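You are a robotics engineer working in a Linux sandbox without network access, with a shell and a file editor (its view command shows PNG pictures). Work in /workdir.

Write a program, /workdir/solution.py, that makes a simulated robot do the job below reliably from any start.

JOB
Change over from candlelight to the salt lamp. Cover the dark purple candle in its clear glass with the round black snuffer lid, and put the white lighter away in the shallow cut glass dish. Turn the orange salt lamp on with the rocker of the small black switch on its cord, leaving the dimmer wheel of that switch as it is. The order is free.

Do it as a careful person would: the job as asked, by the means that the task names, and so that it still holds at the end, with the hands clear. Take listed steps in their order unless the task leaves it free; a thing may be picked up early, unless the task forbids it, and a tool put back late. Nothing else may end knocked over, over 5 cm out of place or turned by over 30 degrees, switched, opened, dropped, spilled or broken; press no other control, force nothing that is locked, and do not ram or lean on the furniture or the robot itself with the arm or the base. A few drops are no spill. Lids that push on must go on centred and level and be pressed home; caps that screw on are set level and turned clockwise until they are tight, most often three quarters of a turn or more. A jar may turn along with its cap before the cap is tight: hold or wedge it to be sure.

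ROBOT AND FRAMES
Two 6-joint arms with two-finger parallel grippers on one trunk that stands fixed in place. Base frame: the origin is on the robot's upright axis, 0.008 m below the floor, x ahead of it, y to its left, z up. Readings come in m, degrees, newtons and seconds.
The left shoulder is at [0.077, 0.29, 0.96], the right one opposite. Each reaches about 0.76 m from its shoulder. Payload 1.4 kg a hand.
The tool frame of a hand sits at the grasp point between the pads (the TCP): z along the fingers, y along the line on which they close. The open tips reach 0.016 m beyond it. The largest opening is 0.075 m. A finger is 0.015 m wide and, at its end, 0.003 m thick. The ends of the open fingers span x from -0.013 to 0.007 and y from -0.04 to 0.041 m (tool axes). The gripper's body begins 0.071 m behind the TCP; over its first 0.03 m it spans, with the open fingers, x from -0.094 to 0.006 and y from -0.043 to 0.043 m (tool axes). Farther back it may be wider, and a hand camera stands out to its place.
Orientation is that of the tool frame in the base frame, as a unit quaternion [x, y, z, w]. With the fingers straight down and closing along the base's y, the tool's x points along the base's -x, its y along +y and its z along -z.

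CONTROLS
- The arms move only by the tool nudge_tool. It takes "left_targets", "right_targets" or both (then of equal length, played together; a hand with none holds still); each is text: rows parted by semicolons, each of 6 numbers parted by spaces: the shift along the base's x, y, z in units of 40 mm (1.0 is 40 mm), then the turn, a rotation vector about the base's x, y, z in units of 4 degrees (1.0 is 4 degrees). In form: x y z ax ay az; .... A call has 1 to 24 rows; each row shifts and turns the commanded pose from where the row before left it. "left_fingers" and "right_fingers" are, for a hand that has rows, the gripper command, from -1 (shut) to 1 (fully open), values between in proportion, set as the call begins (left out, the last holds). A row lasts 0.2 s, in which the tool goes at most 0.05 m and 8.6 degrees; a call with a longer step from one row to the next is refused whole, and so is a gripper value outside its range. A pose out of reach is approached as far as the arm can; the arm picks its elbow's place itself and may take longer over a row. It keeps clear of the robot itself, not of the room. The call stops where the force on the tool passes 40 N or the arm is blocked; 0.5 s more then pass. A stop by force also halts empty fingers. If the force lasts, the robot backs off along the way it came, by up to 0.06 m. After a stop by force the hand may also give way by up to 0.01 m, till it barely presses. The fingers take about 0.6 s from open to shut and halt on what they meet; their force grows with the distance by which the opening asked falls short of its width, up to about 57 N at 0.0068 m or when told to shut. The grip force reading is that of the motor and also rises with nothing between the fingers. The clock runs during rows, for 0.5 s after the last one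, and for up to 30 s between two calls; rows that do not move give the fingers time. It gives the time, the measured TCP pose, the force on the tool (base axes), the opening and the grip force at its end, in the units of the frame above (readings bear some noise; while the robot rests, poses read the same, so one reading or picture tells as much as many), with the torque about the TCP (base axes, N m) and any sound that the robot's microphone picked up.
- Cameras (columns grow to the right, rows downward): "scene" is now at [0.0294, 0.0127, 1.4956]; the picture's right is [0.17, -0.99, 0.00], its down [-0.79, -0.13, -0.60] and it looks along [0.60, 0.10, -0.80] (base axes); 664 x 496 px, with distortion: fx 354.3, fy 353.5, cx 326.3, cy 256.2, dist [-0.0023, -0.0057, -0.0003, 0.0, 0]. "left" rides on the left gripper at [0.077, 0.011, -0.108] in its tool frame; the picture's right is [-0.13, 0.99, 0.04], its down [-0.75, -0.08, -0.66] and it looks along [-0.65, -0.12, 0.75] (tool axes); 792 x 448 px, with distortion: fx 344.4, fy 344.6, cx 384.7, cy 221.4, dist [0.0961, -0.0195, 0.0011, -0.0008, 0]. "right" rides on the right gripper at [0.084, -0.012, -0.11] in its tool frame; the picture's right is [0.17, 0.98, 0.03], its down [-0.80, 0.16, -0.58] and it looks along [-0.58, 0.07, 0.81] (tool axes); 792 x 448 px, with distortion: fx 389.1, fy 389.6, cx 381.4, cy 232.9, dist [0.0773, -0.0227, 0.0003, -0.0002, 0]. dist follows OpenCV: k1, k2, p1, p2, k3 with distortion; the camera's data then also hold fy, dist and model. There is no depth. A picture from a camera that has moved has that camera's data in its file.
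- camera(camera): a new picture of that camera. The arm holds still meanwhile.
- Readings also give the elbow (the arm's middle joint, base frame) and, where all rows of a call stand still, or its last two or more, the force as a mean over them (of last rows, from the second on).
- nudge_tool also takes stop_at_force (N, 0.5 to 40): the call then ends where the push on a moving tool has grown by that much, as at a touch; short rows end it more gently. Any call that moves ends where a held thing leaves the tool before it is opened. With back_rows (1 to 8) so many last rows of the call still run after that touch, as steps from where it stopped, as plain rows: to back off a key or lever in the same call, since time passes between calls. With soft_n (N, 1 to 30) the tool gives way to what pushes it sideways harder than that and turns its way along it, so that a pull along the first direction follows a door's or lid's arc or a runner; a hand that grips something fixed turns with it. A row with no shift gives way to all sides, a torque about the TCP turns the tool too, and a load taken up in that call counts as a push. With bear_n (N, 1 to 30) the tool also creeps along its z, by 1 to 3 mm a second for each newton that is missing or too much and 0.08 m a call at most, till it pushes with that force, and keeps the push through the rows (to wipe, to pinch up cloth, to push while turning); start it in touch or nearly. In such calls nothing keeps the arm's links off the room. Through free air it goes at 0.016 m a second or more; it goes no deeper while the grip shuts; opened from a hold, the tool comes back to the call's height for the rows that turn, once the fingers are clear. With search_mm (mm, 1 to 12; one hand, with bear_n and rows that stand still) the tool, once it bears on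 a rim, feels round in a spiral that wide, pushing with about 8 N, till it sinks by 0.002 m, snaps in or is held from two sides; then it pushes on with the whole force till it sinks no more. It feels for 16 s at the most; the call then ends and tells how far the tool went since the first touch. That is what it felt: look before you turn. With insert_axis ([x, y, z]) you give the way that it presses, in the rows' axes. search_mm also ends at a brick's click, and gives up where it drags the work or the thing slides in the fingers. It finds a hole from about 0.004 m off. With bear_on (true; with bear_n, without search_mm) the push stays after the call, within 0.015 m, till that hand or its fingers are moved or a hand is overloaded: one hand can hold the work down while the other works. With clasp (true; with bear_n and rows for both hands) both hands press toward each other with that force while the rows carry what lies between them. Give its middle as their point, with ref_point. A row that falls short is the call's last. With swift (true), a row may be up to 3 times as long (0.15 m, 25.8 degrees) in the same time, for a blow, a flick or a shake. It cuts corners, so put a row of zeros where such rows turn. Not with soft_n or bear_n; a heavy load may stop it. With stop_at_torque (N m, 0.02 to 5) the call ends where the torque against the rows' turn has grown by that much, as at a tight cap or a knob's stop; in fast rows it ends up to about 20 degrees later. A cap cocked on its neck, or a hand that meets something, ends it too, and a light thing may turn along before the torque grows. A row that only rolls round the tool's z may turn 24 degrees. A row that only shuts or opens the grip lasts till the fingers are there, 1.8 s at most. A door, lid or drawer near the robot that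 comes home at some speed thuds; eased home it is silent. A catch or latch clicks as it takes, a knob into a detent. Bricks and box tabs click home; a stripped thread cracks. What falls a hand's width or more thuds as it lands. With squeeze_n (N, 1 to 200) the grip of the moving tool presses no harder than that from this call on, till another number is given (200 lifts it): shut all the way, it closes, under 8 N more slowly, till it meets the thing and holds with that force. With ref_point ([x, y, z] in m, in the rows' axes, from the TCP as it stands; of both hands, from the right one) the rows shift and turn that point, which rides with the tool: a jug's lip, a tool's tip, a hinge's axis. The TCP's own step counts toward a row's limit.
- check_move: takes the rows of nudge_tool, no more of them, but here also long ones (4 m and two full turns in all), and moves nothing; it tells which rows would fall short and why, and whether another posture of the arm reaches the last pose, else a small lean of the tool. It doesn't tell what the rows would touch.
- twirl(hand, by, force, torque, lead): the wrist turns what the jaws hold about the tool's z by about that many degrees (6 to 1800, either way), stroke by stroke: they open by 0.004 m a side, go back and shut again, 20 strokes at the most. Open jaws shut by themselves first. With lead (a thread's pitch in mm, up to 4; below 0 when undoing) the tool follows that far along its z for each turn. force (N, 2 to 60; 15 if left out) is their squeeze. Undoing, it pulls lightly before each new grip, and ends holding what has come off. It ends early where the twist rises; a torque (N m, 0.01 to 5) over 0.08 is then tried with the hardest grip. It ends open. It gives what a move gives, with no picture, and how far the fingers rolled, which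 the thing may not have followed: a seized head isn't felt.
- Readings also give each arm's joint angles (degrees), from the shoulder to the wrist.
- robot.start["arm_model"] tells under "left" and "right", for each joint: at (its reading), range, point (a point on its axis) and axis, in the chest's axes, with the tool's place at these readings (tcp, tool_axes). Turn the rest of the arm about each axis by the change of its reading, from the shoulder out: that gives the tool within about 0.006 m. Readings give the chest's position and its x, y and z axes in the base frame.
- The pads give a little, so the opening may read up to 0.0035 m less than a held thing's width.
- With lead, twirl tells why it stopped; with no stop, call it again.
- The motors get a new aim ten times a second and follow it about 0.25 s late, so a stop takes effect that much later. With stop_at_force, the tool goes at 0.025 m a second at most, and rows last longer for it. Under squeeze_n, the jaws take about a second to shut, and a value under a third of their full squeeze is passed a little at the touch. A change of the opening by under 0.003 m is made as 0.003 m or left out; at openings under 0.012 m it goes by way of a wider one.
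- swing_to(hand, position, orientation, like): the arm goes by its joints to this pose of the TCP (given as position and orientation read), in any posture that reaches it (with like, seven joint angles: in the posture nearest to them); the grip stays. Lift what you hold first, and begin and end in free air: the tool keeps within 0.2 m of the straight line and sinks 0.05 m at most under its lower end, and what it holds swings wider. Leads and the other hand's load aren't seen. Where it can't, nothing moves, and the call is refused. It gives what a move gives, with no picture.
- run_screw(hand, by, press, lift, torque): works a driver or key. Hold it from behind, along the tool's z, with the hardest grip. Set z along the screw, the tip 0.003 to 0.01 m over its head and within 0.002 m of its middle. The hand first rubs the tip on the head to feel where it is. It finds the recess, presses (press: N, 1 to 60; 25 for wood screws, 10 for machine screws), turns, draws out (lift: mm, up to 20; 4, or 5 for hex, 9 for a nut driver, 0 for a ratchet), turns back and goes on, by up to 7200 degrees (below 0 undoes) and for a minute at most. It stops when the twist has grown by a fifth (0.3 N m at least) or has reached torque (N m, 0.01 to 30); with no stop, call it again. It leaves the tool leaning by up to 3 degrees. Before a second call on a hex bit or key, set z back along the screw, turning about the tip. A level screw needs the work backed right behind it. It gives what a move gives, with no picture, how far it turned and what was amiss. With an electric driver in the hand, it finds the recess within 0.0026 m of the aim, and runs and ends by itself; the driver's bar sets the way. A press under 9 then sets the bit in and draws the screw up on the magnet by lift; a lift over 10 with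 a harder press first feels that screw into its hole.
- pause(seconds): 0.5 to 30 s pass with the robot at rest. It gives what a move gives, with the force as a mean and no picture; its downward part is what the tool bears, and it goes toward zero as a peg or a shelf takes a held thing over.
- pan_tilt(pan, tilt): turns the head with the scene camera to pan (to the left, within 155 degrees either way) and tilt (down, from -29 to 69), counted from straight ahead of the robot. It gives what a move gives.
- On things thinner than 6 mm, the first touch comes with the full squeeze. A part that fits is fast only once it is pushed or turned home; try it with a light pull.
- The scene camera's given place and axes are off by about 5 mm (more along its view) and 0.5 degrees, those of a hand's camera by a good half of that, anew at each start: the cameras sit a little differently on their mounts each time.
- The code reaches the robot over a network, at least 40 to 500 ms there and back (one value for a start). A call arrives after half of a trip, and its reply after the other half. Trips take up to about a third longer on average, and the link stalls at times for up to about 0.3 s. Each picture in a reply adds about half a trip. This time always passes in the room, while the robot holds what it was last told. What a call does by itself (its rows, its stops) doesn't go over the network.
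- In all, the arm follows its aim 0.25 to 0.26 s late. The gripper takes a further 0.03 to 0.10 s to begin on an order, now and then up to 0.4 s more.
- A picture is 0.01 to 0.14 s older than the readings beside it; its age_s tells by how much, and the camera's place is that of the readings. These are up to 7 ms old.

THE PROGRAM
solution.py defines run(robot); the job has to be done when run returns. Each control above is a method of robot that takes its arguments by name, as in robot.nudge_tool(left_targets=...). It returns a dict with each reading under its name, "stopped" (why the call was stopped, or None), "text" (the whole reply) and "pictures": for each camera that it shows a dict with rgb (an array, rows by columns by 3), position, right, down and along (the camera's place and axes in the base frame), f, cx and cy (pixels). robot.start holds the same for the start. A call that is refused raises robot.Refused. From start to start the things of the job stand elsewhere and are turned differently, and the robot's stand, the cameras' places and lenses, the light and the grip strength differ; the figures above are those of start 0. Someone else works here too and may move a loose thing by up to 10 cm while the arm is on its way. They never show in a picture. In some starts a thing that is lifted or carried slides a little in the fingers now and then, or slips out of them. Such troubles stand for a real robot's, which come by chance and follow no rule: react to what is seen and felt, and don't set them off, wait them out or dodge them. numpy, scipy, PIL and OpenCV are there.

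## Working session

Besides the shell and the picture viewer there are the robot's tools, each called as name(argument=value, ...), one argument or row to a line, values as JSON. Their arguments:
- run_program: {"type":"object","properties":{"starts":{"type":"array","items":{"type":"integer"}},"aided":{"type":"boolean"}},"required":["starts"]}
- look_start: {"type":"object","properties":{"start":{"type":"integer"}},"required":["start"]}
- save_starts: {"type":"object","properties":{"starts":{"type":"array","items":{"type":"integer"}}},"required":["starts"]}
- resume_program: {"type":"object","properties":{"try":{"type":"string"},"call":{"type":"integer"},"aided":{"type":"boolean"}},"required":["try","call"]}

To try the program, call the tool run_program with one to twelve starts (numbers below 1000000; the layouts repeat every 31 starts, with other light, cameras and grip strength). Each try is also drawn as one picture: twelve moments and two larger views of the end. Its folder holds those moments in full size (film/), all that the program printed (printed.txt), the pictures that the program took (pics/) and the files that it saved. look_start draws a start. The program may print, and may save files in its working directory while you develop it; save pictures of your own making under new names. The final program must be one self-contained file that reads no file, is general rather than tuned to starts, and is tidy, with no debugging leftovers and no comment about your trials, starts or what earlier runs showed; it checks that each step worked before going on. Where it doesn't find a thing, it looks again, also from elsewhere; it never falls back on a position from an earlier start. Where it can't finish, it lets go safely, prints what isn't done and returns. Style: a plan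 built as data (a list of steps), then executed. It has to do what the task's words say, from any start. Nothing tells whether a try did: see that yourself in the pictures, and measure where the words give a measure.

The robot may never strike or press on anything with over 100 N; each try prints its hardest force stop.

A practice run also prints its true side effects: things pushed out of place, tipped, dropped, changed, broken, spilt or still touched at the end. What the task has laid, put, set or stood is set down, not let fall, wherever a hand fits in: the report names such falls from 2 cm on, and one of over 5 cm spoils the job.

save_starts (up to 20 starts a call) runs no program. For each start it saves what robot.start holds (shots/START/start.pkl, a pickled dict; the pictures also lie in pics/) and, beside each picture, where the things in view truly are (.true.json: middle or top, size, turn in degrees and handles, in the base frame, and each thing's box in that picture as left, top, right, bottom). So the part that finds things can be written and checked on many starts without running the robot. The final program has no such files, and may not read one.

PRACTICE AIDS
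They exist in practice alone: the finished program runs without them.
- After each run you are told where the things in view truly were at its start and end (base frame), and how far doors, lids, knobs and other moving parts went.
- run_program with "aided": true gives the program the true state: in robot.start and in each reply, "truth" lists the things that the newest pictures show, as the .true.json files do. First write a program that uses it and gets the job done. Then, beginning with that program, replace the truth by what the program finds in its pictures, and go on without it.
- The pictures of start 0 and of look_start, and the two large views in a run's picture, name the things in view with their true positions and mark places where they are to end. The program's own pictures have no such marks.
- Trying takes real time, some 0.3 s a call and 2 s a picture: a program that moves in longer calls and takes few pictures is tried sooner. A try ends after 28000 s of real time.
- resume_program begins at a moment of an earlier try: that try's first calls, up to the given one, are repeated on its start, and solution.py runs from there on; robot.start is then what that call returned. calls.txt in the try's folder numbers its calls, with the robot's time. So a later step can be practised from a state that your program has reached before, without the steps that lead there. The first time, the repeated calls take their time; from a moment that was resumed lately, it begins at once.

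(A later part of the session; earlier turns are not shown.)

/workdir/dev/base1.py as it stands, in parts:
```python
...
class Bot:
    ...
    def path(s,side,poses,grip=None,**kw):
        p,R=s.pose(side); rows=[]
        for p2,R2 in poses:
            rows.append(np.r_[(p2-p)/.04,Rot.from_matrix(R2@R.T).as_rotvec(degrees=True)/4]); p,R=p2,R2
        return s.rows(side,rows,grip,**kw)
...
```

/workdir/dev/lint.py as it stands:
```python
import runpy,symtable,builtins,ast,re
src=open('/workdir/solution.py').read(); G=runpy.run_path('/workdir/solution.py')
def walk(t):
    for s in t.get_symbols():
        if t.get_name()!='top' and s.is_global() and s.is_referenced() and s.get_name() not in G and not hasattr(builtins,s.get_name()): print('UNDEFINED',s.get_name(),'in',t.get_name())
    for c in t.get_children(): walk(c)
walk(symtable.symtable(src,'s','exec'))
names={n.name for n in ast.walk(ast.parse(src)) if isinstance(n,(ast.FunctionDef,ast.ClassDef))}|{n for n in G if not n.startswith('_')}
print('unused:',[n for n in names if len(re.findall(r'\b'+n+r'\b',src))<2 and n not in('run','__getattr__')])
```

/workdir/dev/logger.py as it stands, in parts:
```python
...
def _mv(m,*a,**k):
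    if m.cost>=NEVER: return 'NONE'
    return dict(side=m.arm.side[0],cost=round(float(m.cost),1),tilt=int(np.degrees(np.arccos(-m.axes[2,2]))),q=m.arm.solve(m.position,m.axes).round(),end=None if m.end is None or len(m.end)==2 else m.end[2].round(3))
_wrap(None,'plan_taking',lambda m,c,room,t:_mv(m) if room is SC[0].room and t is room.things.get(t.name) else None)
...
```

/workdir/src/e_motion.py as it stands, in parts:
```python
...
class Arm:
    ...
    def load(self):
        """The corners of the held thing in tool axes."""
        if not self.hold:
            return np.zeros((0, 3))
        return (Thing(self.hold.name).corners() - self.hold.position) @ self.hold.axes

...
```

```bash
cd /workdir && cat build.sh && ./build.sh && wc -l solution.py && ls src dev | head -120
```

```text
#!/bin/bash
# usage: build.sh [dev files...]
cd /workdir; cat src/*.py "$@" > solution.py; python3 -m py_compile solution.py && wc -l solution.py
python3 dev/lint.py
2093 solution.py
unused: []
2093 solution.py
dev:
base0.py
base1.py
brief.py
calls.py
ed.py
ev.py
feas.py
fingerfit.py
fingerfit2.py
fiterr.py
fric.py
glances.pkl
latest.py
lib.py
lint.py
logger.py
m_021_start30.pkl
m_021_start4.pkl
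mkset.py
p1.py
p10.py
p11.py
p12.py
p2.py
p3.py
p5.py
p6.py
p7.py
p8.py
p9.py
plot.py
pres.npy
resume.py
run.py
set.pkl
stiff.py
story.py
survey0.py
t10.py
t11.py
t12.py
t13.py
t14.py
t15.py
t16.py
t17.py
t18.py
t19.py
t2.py
t20.py
t21.py
t22.py
t23.py
t24.py
t25.py
t26.py
t27.py
t28.py
t29.py
t3.py
t30.py
t31.py
t32.py
t33.py
t4.py
t40.py
t41.py
t42.py
t43.py
t44.py
t45.py
t46.py
t47.py
t48.py
t49.py
t5.py
t50.py
t51.py
t52.py
t53.py
t54.py
t55.py
t56.py
t57.py
t58.py
t59.py
t6.py
t60.py
t61.py
t62.py
t63.py
t64.py
t65.py
t66.py
t67.py
t68.py
t69.py
t7.py
t70.py
t71.py
t72.py
t73.py
t74.py
t75.py
t76.py
t77.py
t8.py
t9.py
tr.py
x1.py
x10.py
x2.py
x3.py
x4.py
x5.py
x6.py
x7.py
x8.py
x9.py
```

run_program(
  starts=[300,301,302,303,304],
)

```text
start 300: the program ran to its end; ended at 444 s after 200 calls; force stops 0; side effects: none; picture: runs/050_start300/film.png
truly, at the start (base frame, m): candle snuffer lid middle [0.5, -0.074, 0.778], turned 42.0 degrees; glass candle middle [0.582, -0.133, 0.804], turned 32.0 degrees; lighter middle [0.645, -0.082, 0.771], turned 82.0 degrees; cut glass dish middle [0.607, 0.049, 0.776], turned -125.0 degrees; salt lamp switch middle [0.717, -0.274, 0.78], turned to -12.0 degrees (shut -12.0, open 12.0); lipstick cap middle [0.404, 0.111, 0.815], turned 179.0 degrees; lipstick middle [0.404, 0.111, 0.798], turned 179.0 degrees; lipstick cap middle [0.449, 0.09, 0.815], turned 163.0 degrees; lipstick middle [0.449, 0.09, 0.798], turned 163.0 degrees; lipstick cap middle [0.491, 0.146, 0.815], turned -136.0 degrees; lipstick middle [0.491, 0.146, 0.798], turned -136.0 degrees; palette lid middle [0.56, 0.233, 0.777], turned to -0.0 degrees (shut 0.0, open 135.0); eyeshadow palette middle [0.56, 0.233,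 0.77], turned -72.0 degrees; lighter button middle [0.657, -0.046, 0.771], slid to -0.0 (shut 0.0, open 0.004); dimmer dial middle [0.696, -0.251, 0.784], turned to 120.0 degrees (shut -120.0, open 120.0); cord switch middle [0.706, -0.262, 0.772], turned 133.0 degrees
truly, at the end (base frame, m): candle snuffer lid middle [0.573, -0.105, 0.855], turned 72.0 degrees; glass candle middle [0.573, -0.104, 0.804], turned 28.0 degrees; lighter middle [0.588, 0.04, 0.79], turned 13.0 degrees; cut glass dish middle [0.604, 0.045, 0.776], turned -124.0 degrees; salt lamp switch middle [0.717, -0.274, 0.78], turned to 12.0 degrees (shut -12.0, open 12.0)
truly, parts that move: salt lamp switch turns from -12 (shut) to 12 (open) degrees: -12 at the start, -12 to 12 on the way, 12 at the end; palette lid turns from 0 (shut) to 135 (open) degrees: -0 at the start, -0 to -0 on the way, -0 at the end; lighter button slides from 0 (shut) to 4 (open) mm: -0 at the start, -0 to -0 on the way, -0 at the end; dimmer dial turns from -120 (shut) to 120 (open) degrees: 120 at the start, 120 to 120 on the way, 120 at the end

start 301: the program ran to its end; ended at 587 s after 253 calls; force stops 0; side effects: none; picture: runs/050_start301/film.png
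truly, at the start (base frame, m): candle snuffer lid middle [0.51, 0.046, 0.775], turned 168.0 degrees; glass candle middle [0.65, -0.004, 0.8], turned -164.0 degrees; lighter middle [0.699, 0.03, 0.768], turned -43.0 degrees; cut glass dish middle [0.603, 0.114, 0.773], turned -42.0 degrees; salt lamp switch middle [0.744, -0.187, 0.776], turned to -12.0 degrees (shut -12.0, open 12.0); lipstick cap middle [0.435, 0.095, 0.811], turned -107.0 degrees; lipstick cap middle [0.437, 0.146, 0.811], turned -133.0 degrees; lipstick middle [0.435, 0.095, 0.795], turned -107.0 degrees; lipstick middle [0.437, 0.146, 0.795], turned -133.0 degrees; lipstick cap middle [0.49, 0.212, 0.811], turned -161.0 degrees; lipstick middle [0.49, 0.212, 0.795], turned -161.0 degrees; palette lid middle [0.578, 0.294, 0.773], turned to -0.0 degrees (shut 0.0, open 135.0); eyeshadow palette middle [0.578, 0.294, 0.767], turned -53.0 degrees; eyeshadow pot lid middle [0.638, 0.207, 0.782], turned -134.0 degrees; eyeshadow pot middle [0.638, 0.207, 0.773], turned -134.0 degrees; makeup sponge middle [0.719, 0.143, 0.781]
truly, at the end (base frame, m): candle snuffer lid middle [0.653, -0.004, 0.851], turned 156.0 degrees; glass candle middle [0.651, -0.004, 0.8], turned -165.0 degrees; lighter middle [0.595, 0.105, 0.786], turned 30.0 degrees; cut glass dish middle [0.604, 0.114, 0.773], turned -42.0 degrees; salt lamp switch middle [0.744, -0.187, 0.776], turned to 12.0 degrees (shut -12.0, open 12.0)
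truly, parts that move: salt lamp switch turns from -12 (shut) to 12 (open) degrees: -12 at the start, -12 to 12 on the way, 12 at the end; palette lid turns from 0 (shut) to 135 (open) degrees: -0 at the start, -0 to -0 on the way, -0 at the end; lighter button slides from 0 (shut) to 4 (open) mm: -0 at the start, -0 to -0 on the way, -0 at the end; dimmer dial turns from -120 (shut) to 120 (open) degrees: 120 at the start, 120 to 120 on the way, 120 at the end

start 302: the program ran to its end; ended at 316 s after 168 calls; force stops 0; side effects: none; picture: runs/050_start302/film.png
truly, at the start (base frame, m): candle snuffer lid middle [0.47, 0.039, 0.776], turned -167.0 degrees; glass candle middle [0.566, -0.019, 0.801], turned -83.0 degrees; lighter middle [0.68, -0.006, 0.769], turned -89.0 degrees; cut glass dish middle [0.561, 0.113, 0.774], turned -35.0 degrees; lipstick cap middle [0.362, 0.086, 0.813], turned -95.0 degrees; lipstick middle [0.362, 0.086, 0.796], turned -95.0 degrees; lipstick cap middle [0.4, 0.171, 0.813], turned -125.0 degrees; lipstick middle [0.4, 0.171, 0.796], turned -125.0 degrees; lipstick cap middle [0.461, 0.174, 0.813], turned -133.0 degrees; lipstick middle [0.461, 0.174, 0.796], turned -133.0 degrees; eyeshadow pot lid middle [0.585, 0.2, 0.783], turned -128.0 degrees; palette lid middle [0.535, 0.283, 0.775], turned to -0.0 degrees (shut 0.0, open 135.0); eyeshadow palette middle [0.535, 0.283, 0.768], turned -22.0 degrees; eyeshadow pot middle [0.585, 0.2, 0.774], turned -128.0 degrees; nail polish cap middle [0.643, 0.205, 0.801], turned -140.0 degrees; makeup sponge middle [0.655, 0.146, 0.782]
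truly, at the end (base frame, m): candle snuffer lid middle [0.566, -0.019, 0.853], turned -179.0 degrees; glass candle middle [0.566, -0.019, 0.801], turned -83.0 degrees; lighter middle [0.557, 0.102, 0.788], turned -148.0 degrees; cut glass dish middle [0.563, 0.114, 0.774], turned -35.0 degrees; salt lamp switch middle [0.72, -0.179, 0.778], turned to 12.0 degrees (shut -12.0, open 12.0)
truly, parts that move: palette lid turns from 0 (shut) to 135 (open) degrees: -0 at the start, -0 to -0 on the way, -0 at the end; lighter button slides from 0 (shut) to 4 (open) mm: -0 at the start, -0 to -0 on the way, -0 at the end; salt lamp switch turns from -12 (shut) to 12 (open) degrees: -12 at the start, -12 to 12 on the way, 12 at the end; dimmer dial turns from -120 (shut) to 120 (open) degrees: 120 at the start, 120 to 120 on the way, 120 at the end

start 303: the program ran to its end; ended at 456 s after 200 calls; force stops 0; side effects: none; picture: runs/050_start303/film.png
truly, at the start (base frame, m): candle snuffer lid middle [0.522, 0.021, 0.782], turned -99.0 degrees; glass candle middle [0.642, -0.088, 0.808], turned 39.0 degrees; lighter middle [0.719, -0.043, 0.775], turned 12.0 degrees; cut glass dish middle [0.631, 0.066, 0.78], turned -147.0 degrees; lipstick cap middle [0.434, 0.067, 0.819], turned -177.0 degrees; lipstick middle [0.434, 0.067, 0.802], turned -177.0 degrees; lipstick cap middle [0.468, 0.135, 0.819], turned -149.0 degrees; lipstick middle [0.468, 0.135, 0.802], turned -149.0 degrees; lipstick cap middle [0.534, 0.091, 0.819], turned -140.0 degrees; lipstick middle [0.534, 0.091, 0.802], turned -140.0 degrees; palette lid middle [0.58, 0.237, 0.78], turned to -0.0 degrees (shut 0.0, open 135.0); eyeshadow palette middle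 [0.58, 0.237, 0.773], turned -74.0 degrees
truly, at the end (base frame, m): candle snuffer lid middle [0.667, -0.159, 0.859], turned -123.0 degrees; glass candle middle [0.664, -0.16, 0.808], turned 36.0 degrees; lighter middle [0.626, 0.053, 0.793], turned 67.0 degrees; cut glass dish middle [0.631, 0.066, 0.78], turned -147.0 degrees; salt lamp switch middle [0.763, -0.228, 0.784], turned to 12.0 degrees (shut -12.0, open 12.0)
truly, parts that move: palette lid turns from 0 (shut) to 135 (open) degrees: -0 at the start, -0 to -0 on the way, -0 at the end; salt lamp switch turns from -12 (shut) to 12 (open) degrees: -12 at the start, -12 to 12 on the way, 12 at the end; dimmer dial turns from -120 (shut) to 120 (open) degrees: 120 at the start, 120 to 120 on the way, 120 at the end; lighter button slides from 0 (shut) to 4 (open) mm: -0 at the start, -0 to -0 on the way, -0 at the end
Setback: the candle is no longer where it was

start 304: the program ran to its end; ended at 441 s after 199 calls; force stops 0; side effects: none; picture: runs/050_start304/film.png
truly, at the start (base frame, m): candle snuffer lid middle [0.499, 0.07, 0.774], turned 9.0 degrees; glass candle middle [0.585, -0.014, 0.799], turned -98.0 degrees; lighter middle [0.691, -0.012, 0.767], turned -169.0 degrees; cut glass dish middle [0.662, 0.103, 0.772], turned -69.0 degrees; lipstick cap middle [0.452, 0.212, 0.81], turned -91.0 degrees; lipstick middle [0.452, 0.212, 0.794], turned -91.0 degrees; lipstick cap middle [0.521, 0.176, 0.81], turned -125.0 degrees; lipstick cap middle [0.516, 0.23, 0.81], turned -115.0 degrees; lipstick middle [0.521, 0.176, 0.794], turned -125.0 degrees; lipstick middle [0.516, 0.23, 0.794], turned -115.0 degrees; eyeshadow pot lid middle [0.616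, 0.193, 0.781], turned -116.0 degrees; eyeshadow pot middle [0.616, 0.193, 0.771], turned -116.0 degrees; palette lid middle [0.62, 0.32, 0.772], turned to -0.0 degrees (shut 0.0, open 135.0); eyeshadow palette middle [0.62, 0.32, 0.765], turned -41.0 degrees
truly, at the end (base frame, m): candle snuffer lid middle [0.585, -0.014, 0.85], turned -5.0 degrees; glass candle middle [0.585, -0.014, 0.799], turned -98.0 degrees; lighter middle [0.651, 0.101, 0.785], turned 171.0 degrees; cut glass dish middle [0.663, 0.103, 0.772], turned -70.0 degrees; salt lamp switch middle [0.725, -0.176, 0.775], turned to 12.0 degrees (shut -12.0, open 12.0)
truly, parts that move: palette lid turns from 0 (shut) to 135 (open) degrees: -0 at the start, -0 to -0 on the way, -0 at the end; salt lamp switch turns from -12 (shut) to 12 (open) degrees: -12 at the start, -12 to 12 on the way, 12 at the end; dimmer dial turns from -120 (shut) to 120 (open) degrees: 120 at the start, 120 to 120 on the way, 120 at the end; lighter button slides from 0 (shut) to 4 (open) mm: -0 at the start, -0 to -0 on the way, -0 at the end
Setback: the lid is no longer where it was
```

View /workdir/runs/050_start300/film.png

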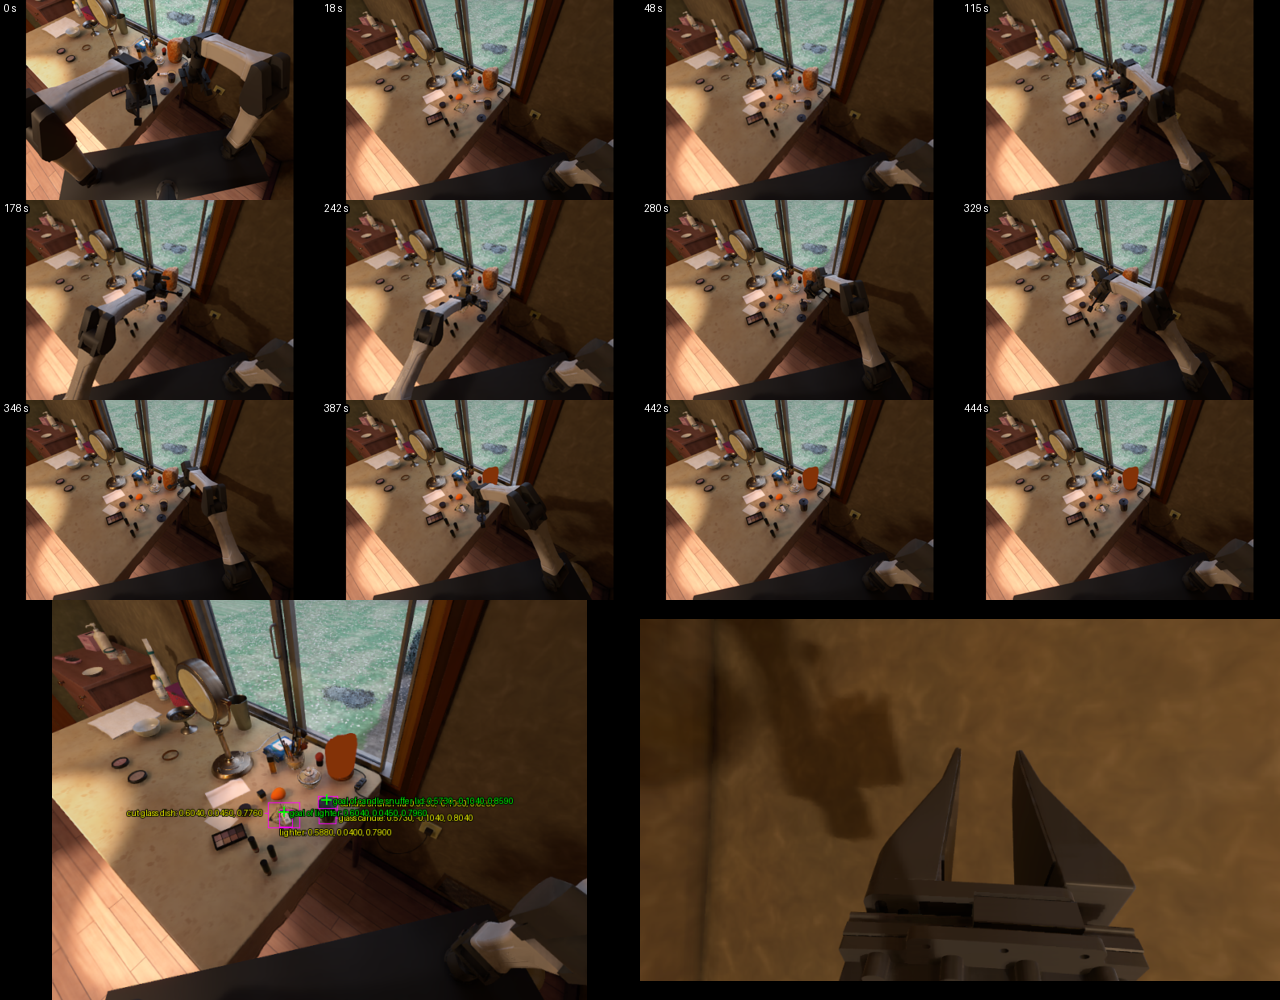

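```bash
cd /workdir && cat runs/050_start300/printed.txt; ls runs/050_start300 runs/050_start300/pics | head -100; cut -c1-170 runs/050_start300/calls.txt | head -60
```

```text
runs/050_start300:
calls.txt
film
film.png
pics
printed.txt
solution.py

runs/050_start300/pics:
000_left.json
000_left.png
000_right.json
000_right.png
000_scene.json
000_scene.png
008_scene.json
008_scene.png
010_scene.json
010_scene.png
012_left.json
012_left.png
015_left.json
015_left.png
017_left.json
017_left.png
020_left.json
020_left.png
022_left.json
022_left.png
025_left.json
025_left.png
027_left.json
027_left.png
034_right.json
034_right.png
037_right.json
037_right.png
039_right.json
039_right.png
042_right.json
042_right.png
044_right.json
044_right.png
047_right.json
047_right.png
049_right.json
049_right.png
053_right.json
053_right.png
055_right.json
055_right.png
058_right.json
058_right.png
062_left.json
062_left.png
065_left.json
065_left.png
067_left.json
067_left.png
068_scene.json
068_scene.png
072_left.json
072_left.png
074_left.json
074_left.png
077_left.json
077_left.png
082_left.json
082_left.png
083_scene.json
083_scene.png
099_scene.json
099_scene.png
101_left.json
101_left.png
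104_left.json
104_left.png
106_left.json
106_left.png
114_right.json
114_right.png
115_scene.json
115_scene.png
128_right.json
128_right.png
129_scene.json
129_scene.png
140_scene.json
140_scene.png
142_right.json
142_right.png
144_right.json
144_right.png
146_right.json
146_right.png
147_scene.json
147_scene.png
148_scene.json
148_scene.png
149_scene.json
1 3.3 s nudge_tool
2 7.0 s nudge_tool
3 9.8 s nudge_tool
4 13.6 s nudge_tool
5 15.0 s pan_tilt
6 15.3 s camera
7 17.2 s pan_tilt
8 17.5 s camera
9 22.1 s nudge_tool
10 22.4 s camera
11 24.9 s nudge_tool
12 25.2 s camera
13 27.9 s nudge_tool
14 28.2 s camera
15 31.2 s nudge_tool
16 31.5 s camera
17 35.2 s nudge_tool
18 35.5 s camera
19 38.5 s nudge_tool
20 38.7 s camera
21 41.9 s nudge_tool
22 42.1 s camera
23 48.3 s nudge_tool
24 49.5 s nudge_tool
25 55.1 s nudge_tool
26 58.0 s nudge_tool
27 58.4 s camera
28 60.4 s nudge_tool
29 60.8 s camera
30 64.4 s nudge_tool
31 64.6 s camera
32 67.4 s nudge_tool
33 67.7 s camera
34 70.0 s nudge_tool
35 70.2 s camera
36 72.7 s nudge_tool
37 72.9 s camera
38 76.3 s nudge_tool
39 76.5 s camera
40 105.2 s nudge_tool
41 106.6 s nudge_tool
42 106.8 s camera
43 110.2 s nudge_tool
44 110.4 s camera
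45 114.8 s nudge_tool
46 115.1 s camera
47 121.6 s nudge_tool
48 126.9 s nudge_tool
49 127.2 s camera
50 131.6 s nudge_tool
51 131.8 s camera
52 137.0 s nudge_tool
53 137.2 s camera
54 167.7 s camera
55 173.8 s nudge_tool
56 177.7 s nudge_tool
57 178.0 s camera
58 183.8 s nudge_tool
59 184.1 s camera
60 187.8 s nudge_tool
```

```bash
cd /workdir && cmp solution.py runs/050_start300/solution.py && echo same && ls runs | tail -8 && for s in 300 301 302 303 304; do echo "== $s"; cat runs/050_start$s/printed.txt; done
```

```text
same
048_start271
049_start271
050_start300
050_start301
050_start302
050_start303
050_start304
x009_start42
== 300
== 301
== 302
== 303
Setback: the candle is no longer where it was
== 304
Setback: the lid is no longer where it was
```

run_program(
  starts=[305,306,307,308,309],
)

```text
start 305: the program ran to its end; ended at 586 s after 310 calls; force stops 0; side effects: none; picture: runs/051_start305/film.png
truly, at the start (base frame, m): candle snuffer lid middle [0.518, -0.004, 0.766], turned 90.0 degrees; glass candle middle [0.626, -0.125, 0.791], turned -72.0 degrees; lighter middle [0.733, -0.041, 0.759], turned -61.0 degrees; cut glass dish middle [0.63, 0.044, 0.764], turned -138.0 degrees; salt lamp switch middle [0.749, -0.251, 0.767], turned to -12.0 degrees (shut -12.0, open 12.0); lipstick cap middle [0.44, 0.066, 0.802], turned -87.0 degrees; lipstick cap middle [0.448, 0.124, 0.802], turned -112.0 degrees; lipstick middle [0.44, 0.066, 0.786], turned -87.0 degrees; lipstick middle [0.448, 0.124, 0.786], turned -112.0 degrees; lipstick cap middle [0.596, 0.144, 0.802], turned -81.0 degrees; lipstick middle [0.596, 0.144, 0.786], turned -81.0 degrees; palette lid middle [0.584, 0.242, 0.764], turned to -0.0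 degrees (shut 0.0, open 135.0); eyeshadow palette middle [0.584, 0.242, 0.757], turned -93.0 degrees; eyeshadow pot lid middle [0.67, 0.2, 0.773], turned -143.0 degrees; eyeshadow pot middle [0.67, 0.2, 0.763], turned -143.0 degrees; dimmer dial middle [0.728, -0.229, 0.771], turned to 120.0 degrees (shut -120.0, open 120.0)
truly, at the end (base frame, m): candle snuffer lid middle [0.657, -0.045, 0.842], turned 84.0 degrees; glass candle middle [0.654, -0.044, 0.791], turned -70.0 degrees; lighter middle [0.648, 0.044, 0.777], turned 6.0 degrees; cut glass dish middle [0.631, 0.044, 0.764], turned -138.0 degrees
truly, parts that move: salt lamp switch turns from -12 (shut) to 12 (open) degrees: -12 at the start, -12 to 12 on the way, 12 at the end; palette lid turns from 0 (shut) to 135 (open) degrees: -0 at the start, -0 to -0 on the way, -0 at the end; dimmer dial turns from -120 (shut) to 120 (open) degrees: 120 at the start, 120 to 120 on the way, 120 at the end; lighter button slides from 0 (shut) to 4 (open) mm: -0 at the start, -0 to -0 on the way, -0 at the end
Setback: the lighter is out of reach

start 306: the program ran to its end; ended at 311 s after 152 calls; force stops 0; side effects: none; picture: runs/051_start306/film.png
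truly, at the start (base frame, m): candle snuffer lid middle [0.31, 0.39, 0.772], turned 81.0 degrees; glass candle middle [0.491, 0.46, 0.797], turned -82.0 degrees; lighter middle [0.419, 0.442, 0.764], turned 135.0 degrees; cut glass dish middle [0.333, 0.542, 0.77], turned -66.0 degrees; salt lamp switch middle [0.658, 0.454, 0.773], turned to -12.0 degrees (shut -12.0, open 12.0); lipstick cap middle [0.189, 0.438, 0.808], turned -32.0 degrees; lipstick middle [0.189, 0.438, 0.792], turned -32.0 degrees; lipstick cap middle [0.189, 0.498, 0.808], turned -33.0 degrees; lipstick cap middle [0.252, 0.524, 0.808], turned -106.0 degrees; lipstick middle [0.189, 0.498, 0.792], turned -33.0 degrees; lipstick middle [0.252, 0.524, 0.792], turned -106.0 degrees; lighter button middle [0.397, 0.473, 0.764], slid to -0.0 (shut 0.0, open 0.004); palette lid middle [0.194, 0.608, 0.769], turned to -0.0 degrees (shut 0.0, open 135.0); eyeshadow palette middle [0.194, 0.608, 0.763], turned -8.0 degrees; makeup sponge middle [0.387, 0.646, 0.777]; nail polish cap middle [0.337, 0.679, 0.796], turned -96.0 degrees
truly, at the end (base frame, m): candle snuffer lid middle [0.534, 0.499, 0.848], turned 57.0 degrees; glass candle middle [0.532, 0.497, 0.797], turned -82.0 degrees; lighter middle [0.341, 0.556, 0.783], turned -112.0 degrees; cut glass dish middle [0.333, 0.542, 0.77], turned -66.0 degrees; salt lamp switch middle [0.658, 0.455, 0.773], turned to 12.0 degrees (shut -12.0, open 12.0)
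truly, parts that move: salt lamp switch turns from -12 (shut) to 12 (open) degrees: -12 at the start, -12 to 12 on the way, 12 at the end; lighter button slides from 0 (shut) to 4 (open) mm: -0 at the start, -0 to -0 on the way, -0 at the end; palette lid turns from 0 (shut) to 135 (open) degrees: -0 at the start, -0 to -0 on the way, -0 at the end; dimmer dial turns from -120 (shut) to 120 (open) degrees: 120 at the start, 120 to 120 on the way, 120 at the end
Setback: the candle is no longer where it was

start 307: the program ran to its end; ended at 308 s after 154 calls; force stops 0; side effects: none; picture: runs/051_start307/film.png
truly, at the start (base frame, m): candle snuffer lid middle [0.516, -0.033, 0.778], turned -46.0 degrees; glass candle middle [0.671, -0.101, 0.803], turned 33.0 degrees; lighter middle [0.705, -0.159, 0.771], turned -144.0 degrees; cut glass dish middle [0.652, 0.041, 0.776], turned -137.0 degrees; salt lamp switch middle [0.736, -0.276, 0.779], turned to -12.0 degrees (shut -12.0, open 12.0); lipstick cap middle [0.472, 0.113, 0.814], turned -157.0 degrees; lipstick middle [0.472, 0.113, 0.798], turned -157.0 degrees; lipstick cap middle [0.545, 0.047, 0.814], turned -101.0 degrees; lipstick middle [0.545, 0.047, 0.798], turned -101.0 degrees; lipstick cap middle [0.555, 0.102, 0.814], turned -138.0 degrees; lipstick middle [0.555, 0.102, 0.798], turned -138.0 degrees; lighter button middle [0.67, -0.176, 0.771], slid to -0.0 (shut 0.0, open 0.004); dimmer dial middle [0.717, -0.253, 0.783], turned to 120.0 degrees (shut -120.0, open 120.0); palette lid middle [0.59, 0.191, 0.775], turned to -0.0 degrees (shut 0.0, open 135.0); eyeshadow palette middle [0.59, 0.191, 0.769], turned -109.0 degrees; cord switch middle [0.726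, -0.264, 0.772], turned 130.0 degrees
truly, at the end (base frame, m): candle snuffer lid middle [0.67, -0.1, 0.854], turned -58.0 degrees; glass candle middle [0.671, -0.101, 0.803], turned 33.0 degrees; lighter middle [0.663, 0.054, 0.789], turned -128.0 degrees; cut glass dish middle [0.653, 0.041, 0.776], turned -137.0 degrees; salt lamp switch middle [0.737, -0.277, 0.779], turned to 12.0 degrees (shut -12.0, open 12.0)
truly, parts that move: salt lamp switch turns from -12 (shut) to 12 (open) degrees: -12 at the start, -12 to 12 on the way, 12 at the end; lighter button slides from 0 (shut) to 4 (open) mm: -0 at the start, -0 to -0 on the way, -0 at the end; dimmer dial turns from -120 (shut) to 120 (open) degrees: 120 at the start, 120 to 120 on the way, 120 at the end; palette lid turns from 0 (shut) to 135 (open) degrees: -0 at the start, -0 to -0 on the way, -0 at the end

start 308: the program ran to its end; ended at 282 s after 136 calls; force stops 0; side effects: none; picture: runs/051_start308/film.png
truly, at the start (base frame, m): candle snuffer lid middle [0.374, 0.403, 0.774], turned -13.0 degrees; glass candle middle [0.505, 0.46, 0.799], turned 63.0 degrees; lighter middle [0.437, 0.462, 0.766], turned -100.0 degrees; cut glass dish middle [0.314, 0.509, 0.772], turned 167.0 degrees; salt lamp switch middle [0.66, 0.447, 0.775], turned to -12.0 degrees (shut -12.0, open 12.0); lipstick cap middle [0.19, 0.537, 0.81], turned -79.0 degrees; palette lid middle [0.173, 0.636, 0.772], turned to -0.0 degrees (shut 0.0, open 135.0); lipstick middle [0.19, 0.537, 0.794], turned -79.0 degrees; eyeshadow palette middle [0.173, 0.636, 0.765], turned -24.0 degrees; lipstick cap middle [0.216, 0.487, 0.81], turned -51.0 degrees; eyeshadow pot lid middle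 [0.31, 0.615, 0.781], turned -61.0 degrees; lipstick middle [0.216, 0.487, 0.794], turned -51.0 degrees; swatch card middle [0.182, 0.712, 0.761], turned -78.0 degrees; eyeshadow pot middle [0.31, 0.615, 0.771], turned -61.0 degrees; nail polish cap middle [0.34, 0.672, 0.798], turned -96.0 degrees; nail polish bottle middle [0.34, 0.672, 0.778], turned -96.0 degrees
truly, at the end (base frame, m): candle snuffer lid middle [0.507, 0.461, 0.85], turned -19.0 degrees; glass candle middle [0.505, 0.46, 0.799], turned 63.0 degrees; lighter middle [0.321, 0.497, 0.785], turned -59.0 degrees; cut glass dish middle [0.314, 0.508, 0.772], turned 167.0 degrees; salt lamp switch middle [0.66, 0.447, 0.775], turned to 12.0 degrees (shut -12.0, open 12.0)
truly, parts that move: salt lamp switch turns from -12 (shut) to 12 (open) degrees: -12 at the start, -12 to 12 on the way, 12 at the end; palette lid turns from 0 (shut) to 135 (open) degrees: -0 at the start, -0 to -0 on the way, -0 at the end; lighter button slides from 0 (shut) to 4 (open) mm: -0 at the start, -0 to -0 on the way, -0 at the end; dimmer dial turns from -120 (shut) to 120 (open) degrees: 120 at the start, 120 to 120 on the way, 120 at the end; mirror head turns from 0 (shut) to 180 (open) degrees: 0 at the start, 0 to 0 on the way, 0 at the end

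start 309: the program ran to its end; ended at 556 s after 291 calls; force stops 0; side effects: none; picture: runs/051_start309/film.png
truly, at the start (base frame, m): candle snuffer lid middle [0.668, 0.093, 0.779], turned 126.0 degrees; glass candle middle [0.595, -0.042, 0.804], turned -122.0 degrees; lighter middle [0.729, -0.016, 0.772], turned -24.0 degrees; cut glass dish middle [0.54, 0.029, 0.777], turned -136.0 degrees; lipstick cap middle [0.466, 0.126, 0.815], turned -166.0 degrees; lipstick middle [0.466, 0.126, 0.799], turned -166.0 degrees; lipstick cap middle [0.533, 0.15, 0.815], turned -113.0 degrees; lipstick middle [0.533, 0.15, 0.799], turned -113.0 degrees; lipstick cap middle [0.591, 0.105, 0.815], turned -120.0 degrees; lipstick middle [0.591, 0.105, 0.799], turned -120.0 degrees; palette lid middle [0.599, 0.213, 0.777], turned to -0.0 degrees (shut 0.0, open 135.0); eyeshadow palette middle [0.599, 0.213, 0.77], turned -31.0 degrees
truly, at the end (base frame, m): candle snuffer lid middle [0.603, -0.045, 0.855], turned 97.0 degrees; glass candle middle [0.603, -0.045, 0.804], turned -123.0 degrees; lighter middle [0.526, 0.025, 0.79], turned 1.0 degrees; cut glass dish middle [0.537, 0.026, 0.777], turned -136.0 degrees; salt lamp switch middle [0.784, -0.238, 0.78], turned to 12.0 degrees (shut -12.0, open 12.0)
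truly, parts that move: palette lid turns from 0 (shut) to 135 (open) degrees: -0 at the start, -0 to -0 on the way, -0 at the end; salt lamp switch turns from -12 (shut) to 12 (open) degrees: -12 at the start, -12 to 12 on the way, 12 at the end; lighter button slides from 0 (shut) to 4 (open) mm: -0 at the start, -0 to -0 on the way, -0 at the end; dimmer dial turns from -120 (shut) to 120 (open) degrees: 120 at the start, 120 to 120 on the way, 120 at the end
```

```bash
cd /workdir && cat > dev/t78.py <<'EOF'
import sys, glob, json, os, numpy as np, cv2
run, a, b = sys.argv[1], np.array(eval(sys.argv[2])), np.array(eval(sys.argv[3]))
out = sys.argv[4]
kinds = sys.argv[5].split(',') if len(sys.argv) > 5 else ['scene']
lo, hi = (int(sys.argv[6]), int(sys.argv[7])) if len(sys.argv) > 7 else (0, 9999)
tiles = []
for f in sorted(glob.glob(f'runs/{run}/pics/*.png')):
    name = os.path.basename(f)[:-4]
    if name.split('_')[1] not in kinds or not lo <= int(name.split('_')[0]) <= hi: continue
    c = json.load(open(f[:-4] + '.json'))
    im = cv2.imread(f)
    R = np.array([c['right'], c['down'], c['along']]); p = np.array(c['position'])
    fx = c.get('f', c.get('fx'))
    def pr(x):
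        q = R @ (x - p)
        u = q[:2] / q[2]; r2 = u @ u; d = c.get('dist', [0, 0])
        u = u * (1 + d[0] * r2 + d[1] * r2 * r2)
        return np.array([c['cx'] + fx * u[0], c['cy'] + fx * u[1]]), q[2]
    m, z = pr((a + b) / 2)
    if z < 0.05 or not (0 < m[0] < im.shape[1] and 0 < m[1] < im.shape[0]): continue
    half = fx * 0.16 / z; s = 240 / (2 * half)
    M = np.array([[s, 0, 120 - s * m[0]], [0, s, 120 - s * m[1]]])
    t = cv2.warpAffine(im, M, (240, 240), flags=cv2.INTER_CUBIC)
    t = (255 * (t / 255.) ** 0.75).astype(np.uint8)
    for x, col in ((a, (0, 255, 255)), (b, (0, 255, 0))):
        u = M @ np.append(pr(x)[0], 1)
        cv2.drawMarker(t, (int(u[0]), int(u[1])), col, cv2.MARKER_CROSS, 9, 1)
    cv2.putText(t, name, (3, 14), 0, 0.5, (255, 255, 255), 1)
    tiles.append(t)
print(len(tiles))
tiles = tiles[:30]
while len(tiles) % 6: tiles.append(np.zeros_like(tiles[0]))
cv2.imwrite(out, np.vstack([np.hstack(tiles[i:i + 6]) for i in range(0, len(tiles), 6)]))
EOF
python3 dev/t78.py 051_start305 "[0.626,-0.125,0.791]" "[0.654,-0.044,0.791]" c305.png
python3 dev/t78.py 050_start303 "[0.642,-0.088,0.808]" "[0.664,-0.16,0.808]" c303.png
python3 dev/t78.py 051_start306 "[0.491,0.46,0.797]" "[0.532,0.497,0.797]" c306.png
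```

```text
34
27
26
```

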